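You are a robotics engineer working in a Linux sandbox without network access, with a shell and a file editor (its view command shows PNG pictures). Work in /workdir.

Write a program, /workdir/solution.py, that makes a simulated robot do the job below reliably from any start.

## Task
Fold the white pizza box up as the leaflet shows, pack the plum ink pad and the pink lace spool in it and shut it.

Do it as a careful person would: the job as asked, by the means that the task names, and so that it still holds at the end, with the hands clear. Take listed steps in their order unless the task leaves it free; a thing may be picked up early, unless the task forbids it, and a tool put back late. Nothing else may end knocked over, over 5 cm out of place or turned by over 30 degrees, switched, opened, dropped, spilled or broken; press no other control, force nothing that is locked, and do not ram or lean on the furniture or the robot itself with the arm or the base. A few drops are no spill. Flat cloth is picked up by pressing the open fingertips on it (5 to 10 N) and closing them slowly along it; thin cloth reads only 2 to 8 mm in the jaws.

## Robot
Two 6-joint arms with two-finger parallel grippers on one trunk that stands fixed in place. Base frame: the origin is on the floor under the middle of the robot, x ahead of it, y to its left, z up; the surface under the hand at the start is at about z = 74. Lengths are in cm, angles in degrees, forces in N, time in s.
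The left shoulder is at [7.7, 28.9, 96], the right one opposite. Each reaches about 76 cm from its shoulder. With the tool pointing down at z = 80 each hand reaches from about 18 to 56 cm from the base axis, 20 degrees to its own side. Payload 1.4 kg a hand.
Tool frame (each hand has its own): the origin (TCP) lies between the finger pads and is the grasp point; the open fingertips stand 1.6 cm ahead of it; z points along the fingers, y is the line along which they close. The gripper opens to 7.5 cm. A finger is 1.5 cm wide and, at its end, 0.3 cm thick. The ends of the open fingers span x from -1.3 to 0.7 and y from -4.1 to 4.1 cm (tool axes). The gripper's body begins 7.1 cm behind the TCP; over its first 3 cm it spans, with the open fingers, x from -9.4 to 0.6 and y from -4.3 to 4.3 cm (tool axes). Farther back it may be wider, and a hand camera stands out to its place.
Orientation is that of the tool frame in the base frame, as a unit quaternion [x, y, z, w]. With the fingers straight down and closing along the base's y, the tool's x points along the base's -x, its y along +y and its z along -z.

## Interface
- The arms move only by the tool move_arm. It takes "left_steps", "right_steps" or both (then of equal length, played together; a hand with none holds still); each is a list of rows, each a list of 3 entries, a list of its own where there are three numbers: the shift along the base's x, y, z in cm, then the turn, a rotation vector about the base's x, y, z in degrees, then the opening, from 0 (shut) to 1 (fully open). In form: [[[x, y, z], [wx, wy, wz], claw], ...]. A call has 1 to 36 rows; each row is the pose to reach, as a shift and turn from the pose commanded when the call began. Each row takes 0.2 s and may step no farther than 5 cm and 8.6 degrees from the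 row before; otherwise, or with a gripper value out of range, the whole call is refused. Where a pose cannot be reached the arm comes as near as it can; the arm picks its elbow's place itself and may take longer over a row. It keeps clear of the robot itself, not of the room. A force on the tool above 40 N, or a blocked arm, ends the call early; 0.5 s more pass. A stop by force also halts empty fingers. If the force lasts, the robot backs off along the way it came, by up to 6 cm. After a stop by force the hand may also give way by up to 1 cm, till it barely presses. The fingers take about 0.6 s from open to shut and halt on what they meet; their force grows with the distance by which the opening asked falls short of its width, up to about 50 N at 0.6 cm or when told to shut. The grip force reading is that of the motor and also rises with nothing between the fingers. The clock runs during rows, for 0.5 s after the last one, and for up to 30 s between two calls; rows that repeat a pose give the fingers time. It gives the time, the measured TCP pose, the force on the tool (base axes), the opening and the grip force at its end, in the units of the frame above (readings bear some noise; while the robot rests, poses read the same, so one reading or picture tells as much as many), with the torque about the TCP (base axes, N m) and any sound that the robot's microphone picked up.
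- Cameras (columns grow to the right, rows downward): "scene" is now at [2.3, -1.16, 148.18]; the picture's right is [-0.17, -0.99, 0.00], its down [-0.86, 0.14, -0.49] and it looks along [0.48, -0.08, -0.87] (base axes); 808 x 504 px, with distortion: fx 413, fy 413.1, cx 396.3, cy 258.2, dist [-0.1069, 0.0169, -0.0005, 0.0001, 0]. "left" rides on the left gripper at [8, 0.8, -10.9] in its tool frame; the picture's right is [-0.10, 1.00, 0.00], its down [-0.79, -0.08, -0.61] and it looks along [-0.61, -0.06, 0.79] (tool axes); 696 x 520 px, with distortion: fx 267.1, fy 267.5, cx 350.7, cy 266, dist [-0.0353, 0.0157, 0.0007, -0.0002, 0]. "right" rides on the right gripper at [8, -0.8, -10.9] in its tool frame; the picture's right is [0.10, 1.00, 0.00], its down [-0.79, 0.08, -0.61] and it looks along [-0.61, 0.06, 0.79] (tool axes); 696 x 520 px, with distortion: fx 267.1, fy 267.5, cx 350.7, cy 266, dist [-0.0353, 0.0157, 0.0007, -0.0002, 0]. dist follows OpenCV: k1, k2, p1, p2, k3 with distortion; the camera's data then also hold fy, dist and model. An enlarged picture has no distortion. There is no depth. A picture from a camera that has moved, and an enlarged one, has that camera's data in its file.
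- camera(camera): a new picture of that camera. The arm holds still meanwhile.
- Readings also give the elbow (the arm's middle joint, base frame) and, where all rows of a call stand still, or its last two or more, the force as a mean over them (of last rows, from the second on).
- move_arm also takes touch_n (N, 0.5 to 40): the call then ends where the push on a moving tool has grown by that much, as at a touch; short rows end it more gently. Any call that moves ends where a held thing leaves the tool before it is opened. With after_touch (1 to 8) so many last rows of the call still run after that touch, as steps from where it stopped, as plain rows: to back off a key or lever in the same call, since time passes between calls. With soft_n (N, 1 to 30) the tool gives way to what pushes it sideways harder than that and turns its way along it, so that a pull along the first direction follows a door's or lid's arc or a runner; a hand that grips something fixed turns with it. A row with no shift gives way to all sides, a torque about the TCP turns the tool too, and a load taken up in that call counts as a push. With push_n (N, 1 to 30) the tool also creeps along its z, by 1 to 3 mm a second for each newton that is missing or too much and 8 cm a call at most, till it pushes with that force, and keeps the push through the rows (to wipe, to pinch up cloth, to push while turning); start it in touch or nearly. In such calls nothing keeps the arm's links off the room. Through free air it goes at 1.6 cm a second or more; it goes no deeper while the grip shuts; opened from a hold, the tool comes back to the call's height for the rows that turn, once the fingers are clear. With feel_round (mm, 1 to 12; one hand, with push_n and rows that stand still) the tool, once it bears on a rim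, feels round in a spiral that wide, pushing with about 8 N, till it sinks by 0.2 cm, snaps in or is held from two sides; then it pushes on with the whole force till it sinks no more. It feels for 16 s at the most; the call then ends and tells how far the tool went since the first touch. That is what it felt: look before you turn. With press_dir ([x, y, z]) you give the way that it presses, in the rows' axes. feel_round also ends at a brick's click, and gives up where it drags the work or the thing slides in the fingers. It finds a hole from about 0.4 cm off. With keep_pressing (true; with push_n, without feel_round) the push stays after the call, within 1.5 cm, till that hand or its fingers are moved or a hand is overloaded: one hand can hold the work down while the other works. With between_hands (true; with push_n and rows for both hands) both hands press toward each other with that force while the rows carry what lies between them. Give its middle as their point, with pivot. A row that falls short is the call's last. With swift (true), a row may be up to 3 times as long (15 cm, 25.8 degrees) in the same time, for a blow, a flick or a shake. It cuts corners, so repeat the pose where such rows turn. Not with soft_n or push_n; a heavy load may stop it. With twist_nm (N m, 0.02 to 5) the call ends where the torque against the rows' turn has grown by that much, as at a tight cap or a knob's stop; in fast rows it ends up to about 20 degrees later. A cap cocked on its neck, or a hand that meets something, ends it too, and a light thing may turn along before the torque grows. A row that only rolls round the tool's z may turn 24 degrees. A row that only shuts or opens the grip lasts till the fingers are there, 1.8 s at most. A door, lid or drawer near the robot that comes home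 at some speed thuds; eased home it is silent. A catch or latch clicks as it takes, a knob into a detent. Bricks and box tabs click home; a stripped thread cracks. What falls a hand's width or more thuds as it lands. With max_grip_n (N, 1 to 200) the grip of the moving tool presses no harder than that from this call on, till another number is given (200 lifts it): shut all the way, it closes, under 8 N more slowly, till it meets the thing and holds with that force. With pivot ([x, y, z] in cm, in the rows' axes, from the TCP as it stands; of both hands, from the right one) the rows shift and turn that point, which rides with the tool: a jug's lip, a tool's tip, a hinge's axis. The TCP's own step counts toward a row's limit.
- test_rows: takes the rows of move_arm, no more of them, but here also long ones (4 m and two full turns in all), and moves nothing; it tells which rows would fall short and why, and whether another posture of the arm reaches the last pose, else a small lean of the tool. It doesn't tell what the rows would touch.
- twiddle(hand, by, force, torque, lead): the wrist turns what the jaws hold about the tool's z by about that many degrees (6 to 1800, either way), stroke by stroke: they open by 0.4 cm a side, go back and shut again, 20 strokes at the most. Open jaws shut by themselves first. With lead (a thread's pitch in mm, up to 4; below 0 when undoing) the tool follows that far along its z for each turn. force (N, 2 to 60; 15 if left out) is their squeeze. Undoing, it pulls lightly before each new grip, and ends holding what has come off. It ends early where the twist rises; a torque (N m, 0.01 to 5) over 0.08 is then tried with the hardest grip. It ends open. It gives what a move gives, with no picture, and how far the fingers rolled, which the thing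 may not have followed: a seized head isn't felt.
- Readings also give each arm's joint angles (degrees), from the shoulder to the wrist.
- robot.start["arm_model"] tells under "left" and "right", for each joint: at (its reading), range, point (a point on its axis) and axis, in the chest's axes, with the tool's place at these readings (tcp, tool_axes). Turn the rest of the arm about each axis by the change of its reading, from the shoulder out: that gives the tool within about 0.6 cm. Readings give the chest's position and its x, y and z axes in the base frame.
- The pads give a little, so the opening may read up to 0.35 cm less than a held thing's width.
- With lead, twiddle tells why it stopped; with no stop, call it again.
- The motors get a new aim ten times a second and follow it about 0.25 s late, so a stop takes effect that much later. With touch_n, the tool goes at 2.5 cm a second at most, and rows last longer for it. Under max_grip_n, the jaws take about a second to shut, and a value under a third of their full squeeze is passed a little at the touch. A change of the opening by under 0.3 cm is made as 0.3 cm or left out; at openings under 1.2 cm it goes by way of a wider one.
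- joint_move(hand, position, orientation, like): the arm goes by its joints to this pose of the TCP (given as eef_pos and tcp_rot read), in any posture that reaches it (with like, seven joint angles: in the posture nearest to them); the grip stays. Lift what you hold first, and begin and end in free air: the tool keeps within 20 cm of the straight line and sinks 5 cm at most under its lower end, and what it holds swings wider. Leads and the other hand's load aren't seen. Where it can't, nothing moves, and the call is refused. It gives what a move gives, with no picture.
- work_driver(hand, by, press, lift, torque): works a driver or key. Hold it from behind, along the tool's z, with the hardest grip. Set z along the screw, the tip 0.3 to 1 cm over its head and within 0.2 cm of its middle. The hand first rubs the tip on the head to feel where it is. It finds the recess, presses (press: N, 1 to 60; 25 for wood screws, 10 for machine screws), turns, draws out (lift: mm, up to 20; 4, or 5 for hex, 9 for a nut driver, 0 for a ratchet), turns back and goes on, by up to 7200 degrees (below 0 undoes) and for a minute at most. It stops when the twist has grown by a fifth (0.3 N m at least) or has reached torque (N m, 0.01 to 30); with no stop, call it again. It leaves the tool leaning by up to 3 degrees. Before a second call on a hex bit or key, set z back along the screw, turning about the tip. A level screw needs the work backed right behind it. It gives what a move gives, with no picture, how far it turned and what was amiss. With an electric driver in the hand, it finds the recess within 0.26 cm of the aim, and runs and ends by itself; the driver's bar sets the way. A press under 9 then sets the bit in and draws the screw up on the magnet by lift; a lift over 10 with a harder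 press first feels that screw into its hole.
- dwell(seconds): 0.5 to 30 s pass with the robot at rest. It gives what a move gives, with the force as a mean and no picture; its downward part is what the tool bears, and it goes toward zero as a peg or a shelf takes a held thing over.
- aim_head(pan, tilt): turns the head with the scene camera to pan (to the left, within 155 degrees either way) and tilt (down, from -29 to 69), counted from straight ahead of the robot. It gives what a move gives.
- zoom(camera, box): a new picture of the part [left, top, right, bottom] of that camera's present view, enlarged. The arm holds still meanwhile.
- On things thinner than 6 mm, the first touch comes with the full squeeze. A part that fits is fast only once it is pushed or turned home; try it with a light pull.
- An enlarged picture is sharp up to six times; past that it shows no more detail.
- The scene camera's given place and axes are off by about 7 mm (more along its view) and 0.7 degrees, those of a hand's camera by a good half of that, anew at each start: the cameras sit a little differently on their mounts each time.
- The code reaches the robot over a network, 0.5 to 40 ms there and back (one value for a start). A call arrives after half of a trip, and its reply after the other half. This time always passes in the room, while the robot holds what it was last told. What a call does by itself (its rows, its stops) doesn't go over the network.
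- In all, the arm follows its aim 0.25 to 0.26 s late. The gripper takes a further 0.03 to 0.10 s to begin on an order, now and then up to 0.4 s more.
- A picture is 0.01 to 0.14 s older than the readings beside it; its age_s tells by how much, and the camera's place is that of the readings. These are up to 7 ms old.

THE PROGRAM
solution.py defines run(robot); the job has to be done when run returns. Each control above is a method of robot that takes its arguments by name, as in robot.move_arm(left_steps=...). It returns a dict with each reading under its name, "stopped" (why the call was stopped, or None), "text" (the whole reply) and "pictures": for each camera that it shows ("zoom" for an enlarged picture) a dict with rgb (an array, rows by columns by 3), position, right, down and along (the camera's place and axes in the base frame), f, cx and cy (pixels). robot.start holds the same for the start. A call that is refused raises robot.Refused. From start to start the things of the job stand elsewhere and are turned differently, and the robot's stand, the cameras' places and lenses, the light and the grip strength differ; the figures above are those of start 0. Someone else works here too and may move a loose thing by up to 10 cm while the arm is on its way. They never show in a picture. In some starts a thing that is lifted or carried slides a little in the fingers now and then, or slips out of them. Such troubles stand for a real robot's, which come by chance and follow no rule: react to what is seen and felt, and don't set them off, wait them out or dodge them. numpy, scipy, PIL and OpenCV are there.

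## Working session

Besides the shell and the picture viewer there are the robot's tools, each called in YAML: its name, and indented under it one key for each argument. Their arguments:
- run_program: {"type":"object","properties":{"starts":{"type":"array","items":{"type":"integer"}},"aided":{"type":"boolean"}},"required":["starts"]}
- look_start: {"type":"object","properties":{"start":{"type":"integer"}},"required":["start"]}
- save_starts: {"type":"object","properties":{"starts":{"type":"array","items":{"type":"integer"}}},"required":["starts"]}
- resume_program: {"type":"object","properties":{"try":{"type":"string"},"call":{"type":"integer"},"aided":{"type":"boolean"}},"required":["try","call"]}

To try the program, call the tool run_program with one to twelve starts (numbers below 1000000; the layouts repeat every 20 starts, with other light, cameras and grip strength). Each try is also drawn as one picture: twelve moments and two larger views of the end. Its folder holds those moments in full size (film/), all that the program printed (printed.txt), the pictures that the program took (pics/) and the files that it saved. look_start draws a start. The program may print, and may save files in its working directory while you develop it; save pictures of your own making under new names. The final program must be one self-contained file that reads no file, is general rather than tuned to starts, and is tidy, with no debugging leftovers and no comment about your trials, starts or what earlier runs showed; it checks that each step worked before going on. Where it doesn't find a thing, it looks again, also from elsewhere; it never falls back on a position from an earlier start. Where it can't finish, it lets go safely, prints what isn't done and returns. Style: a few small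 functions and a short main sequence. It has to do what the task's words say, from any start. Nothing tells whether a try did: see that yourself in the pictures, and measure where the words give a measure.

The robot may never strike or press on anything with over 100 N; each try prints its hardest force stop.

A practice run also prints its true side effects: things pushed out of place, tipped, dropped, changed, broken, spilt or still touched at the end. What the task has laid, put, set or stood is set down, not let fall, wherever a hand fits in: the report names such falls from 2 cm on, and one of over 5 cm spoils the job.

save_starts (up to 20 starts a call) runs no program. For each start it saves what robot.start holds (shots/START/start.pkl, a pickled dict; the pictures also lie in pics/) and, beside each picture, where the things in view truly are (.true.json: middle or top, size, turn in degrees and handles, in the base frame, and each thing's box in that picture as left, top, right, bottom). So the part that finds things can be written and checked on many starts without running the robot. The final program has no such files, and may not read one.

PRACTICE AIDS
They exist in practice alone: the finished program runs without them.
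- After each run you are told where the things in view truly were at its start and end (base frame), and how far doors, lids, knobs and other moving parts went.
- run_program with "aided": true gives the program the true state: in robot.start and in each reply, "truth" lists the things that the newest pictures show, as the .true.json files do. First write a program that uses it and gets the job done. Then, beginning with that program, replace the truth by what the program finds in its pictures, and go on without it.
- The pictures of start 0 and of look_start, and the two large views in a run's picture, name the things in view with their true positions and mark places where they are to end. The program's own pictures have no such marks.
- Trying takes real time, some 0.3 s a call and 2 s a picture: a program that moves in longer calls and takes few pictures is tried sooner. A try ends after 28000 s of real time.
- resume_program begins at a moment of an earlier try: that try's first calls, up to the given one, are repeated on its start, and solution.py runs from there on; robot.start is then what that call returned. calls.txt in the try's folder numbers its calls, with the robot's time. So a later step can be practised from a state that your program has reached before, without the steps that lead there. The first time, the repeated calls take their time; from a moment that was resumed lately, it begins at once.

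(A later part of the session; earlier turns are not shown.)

```bash
cd /workdir && ls -la . src dev
```

```text
.:
total 88
drwxr-xr-x  8 agent agent  4096 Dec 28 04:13 .
drwxr-xr-x 22 root  root   4096 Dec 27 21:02 ..
drwxr-xr-x  2 agent agent  4096 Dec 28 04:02 dev
drwxr-xr-x  2 agent agent  4096 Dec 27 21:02 pics
drwxr-xr-x 60 agent agent  4096 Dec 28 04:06 runs
drwxr-xr-x 22 agent agent  4096 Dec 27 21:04 shots
-rw-r--r--  1 agent agent 44822 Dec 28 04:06 solution.py
drwxr-xr-x  2 agent agent  4096 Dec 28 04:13 src
drwxr-xr-x  3 agent agent  4096 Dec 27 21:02 start0

dev:
total 288
drwxr-xr-x 2 agent agent  4096 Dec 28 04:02 .
drwxr-xr-x 8 agent agent  4096 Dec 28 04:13 ..
-rw-r--r-- 1 agent agent   962 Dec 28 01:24 body.npz
-rw-r--r-- 1 agent agent  2087 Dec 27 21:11 boxm.py
-rwxr-xr-x 1 agent agent    55 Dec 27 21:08 build.sh
-rw-r--r-- 1 agent agent  8068 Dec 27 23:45 cal.py
-rw-r--r-- 1 agent agent  2963 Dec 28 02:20 chk.py
-rw-r--r-- 1 agent agent   728 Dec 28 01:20 coll.npy
-rw-r--r-- 1 agent agent  1571 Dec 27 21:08 e1.py
-rw-r--r-- 1 agent agent  1234 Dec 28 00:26 e10.py
-rw-r--r-- 1 agent agent   395 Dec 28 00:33 e11.py
-rw-r--r-- 1 agent agent   591 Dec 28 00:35 e12.py
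-rw-r--r-- 1 agent agent  1304 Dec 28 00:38 e13.py
-rw-r--r-- 1 agent agent  1580 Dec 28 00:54 e14.py
-rw-r--r-- 1 agent agent  1449 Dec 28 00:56 e15.py
-rw-r--r-- 1 agent agent  2079 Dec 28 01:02 e16.py
-rw-r--r-- 1 agent agent  1652 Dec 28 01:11 e17.py
-rw-r--r-- 1 agent agent   895 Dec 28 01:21 e18.py
-rw-r--r-- 1 agent agent  1683 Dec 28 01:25 e19.py
-rw-r--r-- 1 agent agent  1419 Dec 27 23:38 e2.py
-rw-r--r-- 1 agent agent   986 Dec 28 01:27 e20.py
-rw-r--r-- 1 agent agent   208 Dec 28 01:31 e21.py
-rw-r--r-- 1 agent agent  1420 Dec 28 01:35 e22.py
-rw-r--r-- 1 agent agent  1048 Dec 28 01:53 e23.py
-rw-r--r-- 1 agent agent  1177 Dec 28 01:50 e24.py
-rw-r--r-- 1 agent agent  1829 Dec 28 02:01 e25.py
-rw-r--r-- 1 agent agent   905 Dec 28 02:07 e26.py
-rw-r--r-- 1 agent agent   527 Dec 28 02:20 e27.py
-rw-r--r-- 1 agent agent  1853 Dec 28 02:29 e28.py
-rw-r--r-- 1 agent agent   784 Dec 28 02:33 e29.py
-rw-r--r-- 1 agent agent  1132 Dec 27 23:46 e3.py
-rw-r--r-- 1 agent agent  1483 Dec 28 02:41 e30.py
-rw-r--r-- 1 agent agent   734 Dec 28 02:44 e31.py
-rw-r--r-- 1 agent agent  1652 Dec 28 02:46 e32.py
-rw-r--r-- 1 agent agent   849 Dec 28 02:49 e33.py
-rw-r--r-- 1 agent agent  2133 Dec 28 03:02 e34.py
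-rw-r--r-- 1 agent agent  1313 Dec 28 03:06 e35.py
-rw-r--r-- 1 agent agent  1518 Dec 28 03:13 e36.py
-rw-r--r-- 1 agent agent  1032 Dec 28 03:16 e37.py
-rw-r--r-- 1 agent agent   900 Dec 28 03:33 e38.py
-rw-r--r-- 1 agent agent  2560 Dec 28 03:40 e39.py
-rw-r--r-- 1 agent agent  1113 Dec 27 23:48 e4.py
-rw-r--r-- 1 agent agent  1443 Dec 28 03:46 e40.py
-rw-r--r-- 1 agent agent   838 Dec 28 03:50 e41.py
-rw-r--r-- 1 agent agent   266 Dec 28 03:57 e42.py
-rw-r--r-- 1 agent agent   545 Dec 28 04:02 e43.py
-rw-r--r-- 1 agent agent   731 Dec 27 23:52 e5.py
-rw-r--r-- 1 agent agent  1318 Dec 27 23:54 e6.py
-rw-r--r-- 1 agent agent  1461 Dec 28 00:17 e7.py
-rw-r--r-- 1 agent agent  1619 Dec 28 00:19 e8.py
-rw-r--r-- 1 agent agent  1411 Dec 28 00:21 e9.py
-rw-r--r-- 1 agent agent   905 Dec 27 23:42 errm.py
-rw-r--r-- 1 agent agent  3252 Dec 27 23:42 flatfit.py
-rw-r--r-- 1 agent agent  2063 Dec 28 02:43 fmap.py
-rw-r--r-- 1 agent agent  2711 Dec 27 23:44 g3.py
-rw-r--r-- 1 agent agent  2017 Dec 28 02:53 kin.py
-rw-r--r-- 1 agent agent   374 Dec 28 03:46 last.py
-rwxr-xr-x 1 agent agent  3575 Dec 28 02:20 mk.py
-rw-r--r-- 1 agent agent  2933 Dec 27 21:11 mot.py
-rw-r--r-- 1 agent agent  2501 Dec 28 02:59 reach.py
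-rw-r--r-- 1 agent agent  9155 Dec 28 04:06 rig.py
-rw-r--r-- 1 agent agent 20845 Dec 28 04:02 steps.py
-rw-r--r-- 1 agent agent  1215 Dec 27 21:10 viz.py
-rw-r--r-- 1 agent agent    68 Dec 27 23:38 wd.py

src:
total 20
drwxr-xr-x 2 agent agent  4096 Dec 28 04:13 .
drwxr-xr-x 8 agent agent  4096 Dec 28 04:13 ..
-rw-r--r-- 1 agent agent 10974 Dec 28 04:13 a_geometry.py
```

```bash
cd /workdir && cat src/a_geometry.py
```

```text
"""Folds a flat pizza box blank, packs an ink pad and a lace spool in it and shuts it.

Lengths are in cm, angles in degrees, forces in N. The box frame has its origin under the middle
of the box's floor, u away from the robot, v toward the front wall (the robot's left) and w up.
"""
import copy
import math
from collections import namedtuple

import cv2
import numpy as np
from scipy.ndimage import map_coordinates
from scipy.optimize import least_squares

TABLE = 74.0
CARD = 0.28
X, Y, UP = np.eye(3)


class Unfinished(Exception):
    """A step of the job cannot be done."""


# ---------------------------------------------------------------- geometry

def cs(angle):
    return math.cos(math.radians(angle)), math.sin(math.radians(angle))


def unit(vector):
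    return np.asarray(vector, float) / np.linalg.norm(vector)


def turn(vector):
    """Rotation matrix of a rotation vector in degrees."""
    return cv2.Rodrigues(np.radians(np.asarray(vector, float)))[0]


def turn_of(R):
    skew = np.array([R[2, 1] - R[1, 2], R[0, 2] - R[2, 0], R[1, 0] - R[0, 1]]) / 2
    sine = math.hypot(*skew)
    return skew * math.degrees(math.atan2(sine, (np.trace(R) - 1) / 2)) / max(sine, 1e-12)


def box_at(x, y, yaw):
    """The box frame of a box that lies at this place on the table."""
    return np.array([x, y, TABLE]), turn(yaw * UP)


def place_of(box):
    return np.array([box[0][0], box[0][1], math.degrees(math.atan2(box[1][1, 0], box[1][0, 0]))])


def cut_pattern():
    """The blank's panels: name -> (parent, point on the crease, crease axis, outline lying flat)."""
    def mirrored(half):
        return half + [(-u, v) for u, v in half[::-1]]

    panels = {
        "floor": (None, (0, 0), X, mirrored([(8.65, -7.9), (8.65, 7.9)])),
        "front": ("floor", (0, 7.9), X, mirrored([(8.75, 7.9), (8.75, 12.72)])),
        "top": ("front", (0, 12.72), X, mirrored([(8.38, 12.72), (8.35, 13.4)])),
        "inner": ("top", (0, 13.4), X, mirrored([(8.35, 13.4), (8.08, 17.95), (6.5, 17.95), (6.3, 18.25),
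                                                 (3.2, 18.25), (3.0, 17.95)])),
        "back": ("floor", (0, -7.9), -X, mirrored([(8.65, -12.7), (8.65, -7.9)])),
        "lid": ("back", (0, -12.7), -X, mirrored([(8.22, -27.47), (8.22, -12.7)])),
        "flap": ("lid", (0, -27.5), -X, mirrored([(6.55, -31.38), (7.7, -27.5)])),
    }
    wall = [(8.65, -7.58), (13.45, -7.58), (13.45, 7.58), (8.65, 7.58)]
    front_ear = [(8.95, 7.58), (13.25, 7.58), (13.25, 11.6), (12.3, 13.53), (8.95, 13.53)]
    back_ear = [(8.95, -13.03), (12.27, -13.03), (13.25, -11.1), (13.25, -7.58), (8.95, -7.58)]
    wing = [(8.22, -26.62), (12.15, -25.2), (12.15, -17.6), (11.0, -15.4), (9.8, -14.0), (8.9, -13.4), (8.22, -13.3)]
    for s, side in SIDE.items():
        for name, parent, point, axis, outline in (
                (side, "floor", (s * 8.65, 0), -s * Y, wall),
                (side + " front ear", side, (0, 7.58), X, front_ear),
                (side + " back ear", side, (0, -7.58), -X, back_ear),
                (side + " wing", "lid", (s * 8.2, 0), -s * Y, wing)):
            panels[name] = (parent, point, axis, [(s * u, v) for u, v in outline][::s])
    return panels


SIDE = {1: "far", -1: "near"}
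PANELS = cut_pattern()


def folded(angles):
    """Rotation and shift that take each flat panel to its place in the box frame."""
    placed = {None: (np.eye(3), CARD / 2 * UP)}
    for name, (parent, point, axis, _) in PANELS.items():
        R, p = turn(axis * angles.get(name, 0.0)), np.array([*point, 0.0])
        placed[name] = (placed[parent][0] @ R, placed[parent][0] @ (p - R @ p) + placed[parent][1])
    del placed[None]
    return placed


def corners(box, angles):
    points = [np.array(PANELS[name][3]) @ R[:, :2].T + t for name, (R, t) in folded(angles).items()]
    return np.vstack(points) @ box[1].T + box[0]


# ---------------------------------------------------------------- the arms

HANDS = ("left", "right")
SIGN = {"left": 1, "right": -1}
OTHER = {"left": "right", "right": "left"}
DOWN = np.diag([-1.0, 1.0, -1.0])
LIMITS = np.array([[-148, 173], [-88, 118], [22, 169], [-88, 88], [2, 178], [-118, 118]], float)
WRIST_TO_TCP = np.array([4.4, 0.0, 16.63])
TIP = np.array([0.62, 0.0, 1.52])
SERVO = np.array([330, 345, 360, 14, 12, 10])        # N m / rad; this give shows in the readings
FLEX = np.array([1600, 2100, 1100, 105, 115, 100])   # N m / rad; this give does not
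OPEN = 7.5

# Spheres (frame, x, y, z, radius); the frames are the tool's, the wrist's and the forearm's.
ARM_SPHERES = np.array([
    [0, -0.6, 1.3, 2.7, 1.1], [0, -4.7, -2.8, -3.3, 0.7], [0, -8.0, 5.5, -6.4, 0.8], [0, -7.8, -3.2, -8.3, 1.6],
    [0, -3.0, 3.5, -6.5, 0.8], [0, -1.3, -3.0, -6.2, 0.2], [0, 9.0, 0.9, -11.5, 0.9], [0, -3.6, -1.8, -13.6, 1.8],
    [1, 7.7, 3.4, -1.7, 0.6], [1, 0.2, 0.2, 0.0, 4.3], [1, 5.0, 0.2, 0.6, 4.4], [2, 0.6, 2.4, 0.4, 3.6],
    [2, 0.1, -1.2, -1.1, 4.5], [2, -4.9, 0.4, -1.8, 4.2], [2, -13.5, 0.2, -1.2, 3.9]])
HAND_SPHERES = np.array([
    [0, -0.6, 0.4, -0.4, 2.1], [0, 0.2, -1.3, -3.5, 1.2], [0, -7.3, -0.2, -5.6, 3.0], [0, -7.8, -2.7, -8.1, 2.3],
    [0, -0.7, 3.3, -7.0, 1.8], [0, 0.1, -3.0, -6.7, 1.3], [0, 8.7, 0.8, -12.0, 2.0], [0, -4.4, -0.2, -11.5, 3.3],
    [0, -5.1, 0.1, -14.9, 3.6], [1, 0.1, -0.3, 0.6, 4.0], [2, 0.0, 0.0, 0.0, 4.0]])
FINGER_SPHERES = np.array([[0, 0, 0, 1.0, 0.5], [0, -1.2, 0.3, -1.5, 1.3], [0, -1, 0.9, -4.5, 1.6], [0, -7, 0.9, -4.5, 1.6]])
TRUNK_CORNER = np.array([15.8, 85.6])                # x and z of the trunk's front top edge

Links = namedtuple("Links", "p R frames points axes")


def links(hand, q):
    """Forward kinematics."""
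    s = SIGN[hand]
    foot, base = np.array([6, 30 * s, 96.0]), turn(-s * q[0] * UP)
    fore, pitch = base @ turn((q[1] + q[2] - 90) * Y), base @ turn((q[1] + q[2] + q[3] - 180) * Y)
    shoulder = foot + 2 * base[:, 0]
    elbow = shoulder + base @ turn(q[1] * Y) @ [0, 0, 26.4]
    knuckle = elbow + fore @ [24.5, 0, 6.0]
    wrist = knuckle - 7.4 * pitch[:, 2]
    yawed = pitch @ turn(s * (q[4] - 90) * X)
    R = yawed @ turn(s * q[5] * UP) @ DOWN
    p = wrist + R @ WRIST_TO_TCP
    return Links(p, R, ((p, R), (wrist, pitch), (knuckle, fore)), (foot, shoulder, elbow, knuckle, wrist, wrist),
                 (-s * UP, base[:, 1], base[:, 1], base[:, 1], s * pitch[:, 0], s * yawed[:, 2]))


def joints(hand, p, R):
    """Inverse kinematics; beyond its reach the arm is stretched out."""
    s = SIGN[hand]
    w = p - R @ WRIST_TO_TCP - [6, 30 * s, 96]
    heading = math.degrees(math.atan2(w[1], w[0]))
    M = turn(-heading * UP) @ R @ DOWN
    pitch = math.atan2(M[0, 2], M[2, 2])
    r, z = math.hypot(w[0], w[1]) - 2 + 7.4 * math.sin(pitch), w[2] + 7.4 * math.cos(pitch)
    upper, lower = 26.4, math.hypot(24.5, 6)
    d = min(max(math.hypot(r, z), 2.0), upper + lower - 1e-6)
    shoulder = math.atan2(r, z) - math.acos((upper**2 + d**2 - lower**2) / (2 * upper * d))
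    elbow = math.pi - math.acos((upper**2 + lower**2 - d**2) / (2 * upper * lower)) + math.atan2(6, 24.5)
    return np.degrees([-s * math.radians(heading), shoulder, elbow, pitch + math.pi - shoulder - elbow,
                       math.pi / 2 - s * math.asin(np.clip(M[1, 2], -1, 1)), s * math.atan2(M[1, 0], M[1, 1])])


def torques(hand, q, tip, force):
    """Joint torques that press the tool's point tip on something with this force."""
    arm = links(hand, q)
    return np.cross(arm.axes, arm.p + arm.R @ tip - np.array(arm.points)) @ force / 100


def spheres(table, frames):
    return np.array([frames[int(row[0])][0] + frames[int(row[0])][1] @ row[1:4] for row in table]), table[:, 4]


def gap_between(a, b):
    return (np.linalg.norm(a[0][:, None] - b[0], axis=2) - a[1][:, None] - b[1]).min()


def attitude(azimuth, lean=0.0, tilt=0.0):
    """Tool pointing down with its camera toward azimuth, leaning that way and tilted sideways."""
    return turn(azimuth * UP) @ turn(tilt * X) @ turn(lean * Y) @ np.diag([1.0, -1.0, -1.0])


def facing(azimuth, lean, tilt, toward):
    """Attitude with the gripper's body tilted toward a direction, and the finger on that side."""
    finger = int(np.sign(attitude(azimuth)[:, 1] @ toward))
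    return attitude(azimuth, lean, finger * tilt), finger


class ArmModel:
    """Where the tool and its camera truly are, for a pose as the motors read it.

    The parameters are the foot's shift (3) and lean (2), the joints' offsets (6) and sag (4)
    and the camera's shift (3) and turn (3) on its mount.
    """
    MEAN = np.r_[np.zeros(11), 0.25, 0.55, 0.9, -0.5, np.zeros(6)]
    SPREAD = np.r_[2, 2, 2, 0.7, 1.2, 2, 2, 2, 4, 3, 3, 0.15, 0.2, 0.2, 0.3, 0.35, 0.35, 0.35, 0.4, 0.4, 0.4]

    def __init__(self, hand):
        self.hand, self.x = hand, self.MEAN.copy()

    def tool(self, q, x=None):
        x = self.x if x is None else x
        wrist = -cs(q[1] + q[2] + q[3] - 180)[1]
        elbow = 0.7 * cs(q[1] + q[2] - 104)[0] + 0.3 * wrist
        sag = x[11:15] * [cs(q[1])[1] + elbow, elbow, wrist, cs(q[4] - 90)[1]]
        arm = links(self.hand, q + x[5:11] + np.r_[0, sag, 0])
        foot, lean = np.array([6, 30 * SIGN[self.hand], 92.0]), turn([x[3], x[4], 0])
        return foot + x[:3] + lean @ (arm.p - foot), lean @ arm.R

    def order(self, way):
        """The pose to command so that the tool truly gets to this way point and presses as asked."""
        p, R = way.p, way.R
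        for _ in range(3):
            got_p, got_R = self.tool(joints(self.hand, p, R))
            p, R = p + way.p - got_p, way.R @ got_R.T @ R
        if not way.force.any():
            return p, R
        q = joints(self.hand, p, R)
        return links(self.hand, q + np.degrees(torques(self.hand, q, way.tip, way.force) * (1 / SERVO + 1 / FLEX)))[:2]

    def mounted(self, cam, read, tool, x):
        p, R = read[1].T @ (cam.p - read[0]) + x[15:18], turn(x[18:]) @ read[1].T @ cam.R
        return cam.at(tool[0] + tool[1] @ p, tool[1] @ R)

    def camera(self, cam, read):
        return self.mounted(cam, read, self.tool(joints(self.hand, *read)), self.x)

    def learn(self, fingertips, views):
        """Fits the model to sights of the hand's own fingertips and of the flat blank."""
        def residuals(z):
            x = self.MEAN + z * self.SPREAD
            out = [z]
            for cam, read, points, pixels in fingertips:
                out.append((self.mounted(cam, read, (np.zeros(3), np.eye(3)), x).pixels(points) - pixels).ravel() / 0.5)
            for cam, read, q, seen, centre, weight in views:
                now = self.mounted(cam, read, self.tool(q, x), x)
                R = now.R @ seen.R.T
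                out.append(weight @ np.r_[now.p - centre - R @ (seen.p - centre), turn_of(R)])
            return np.concatenate(out)

        result = least_squares(residuals, (self.x - self.MEAN) / self.SPREAD, loss="soft_l1", f_scale=2.5, max_nfev=8)
        self.x = self.MEAN + result.x * self.SPREAD
        return result.fun[len(self.x):]
```

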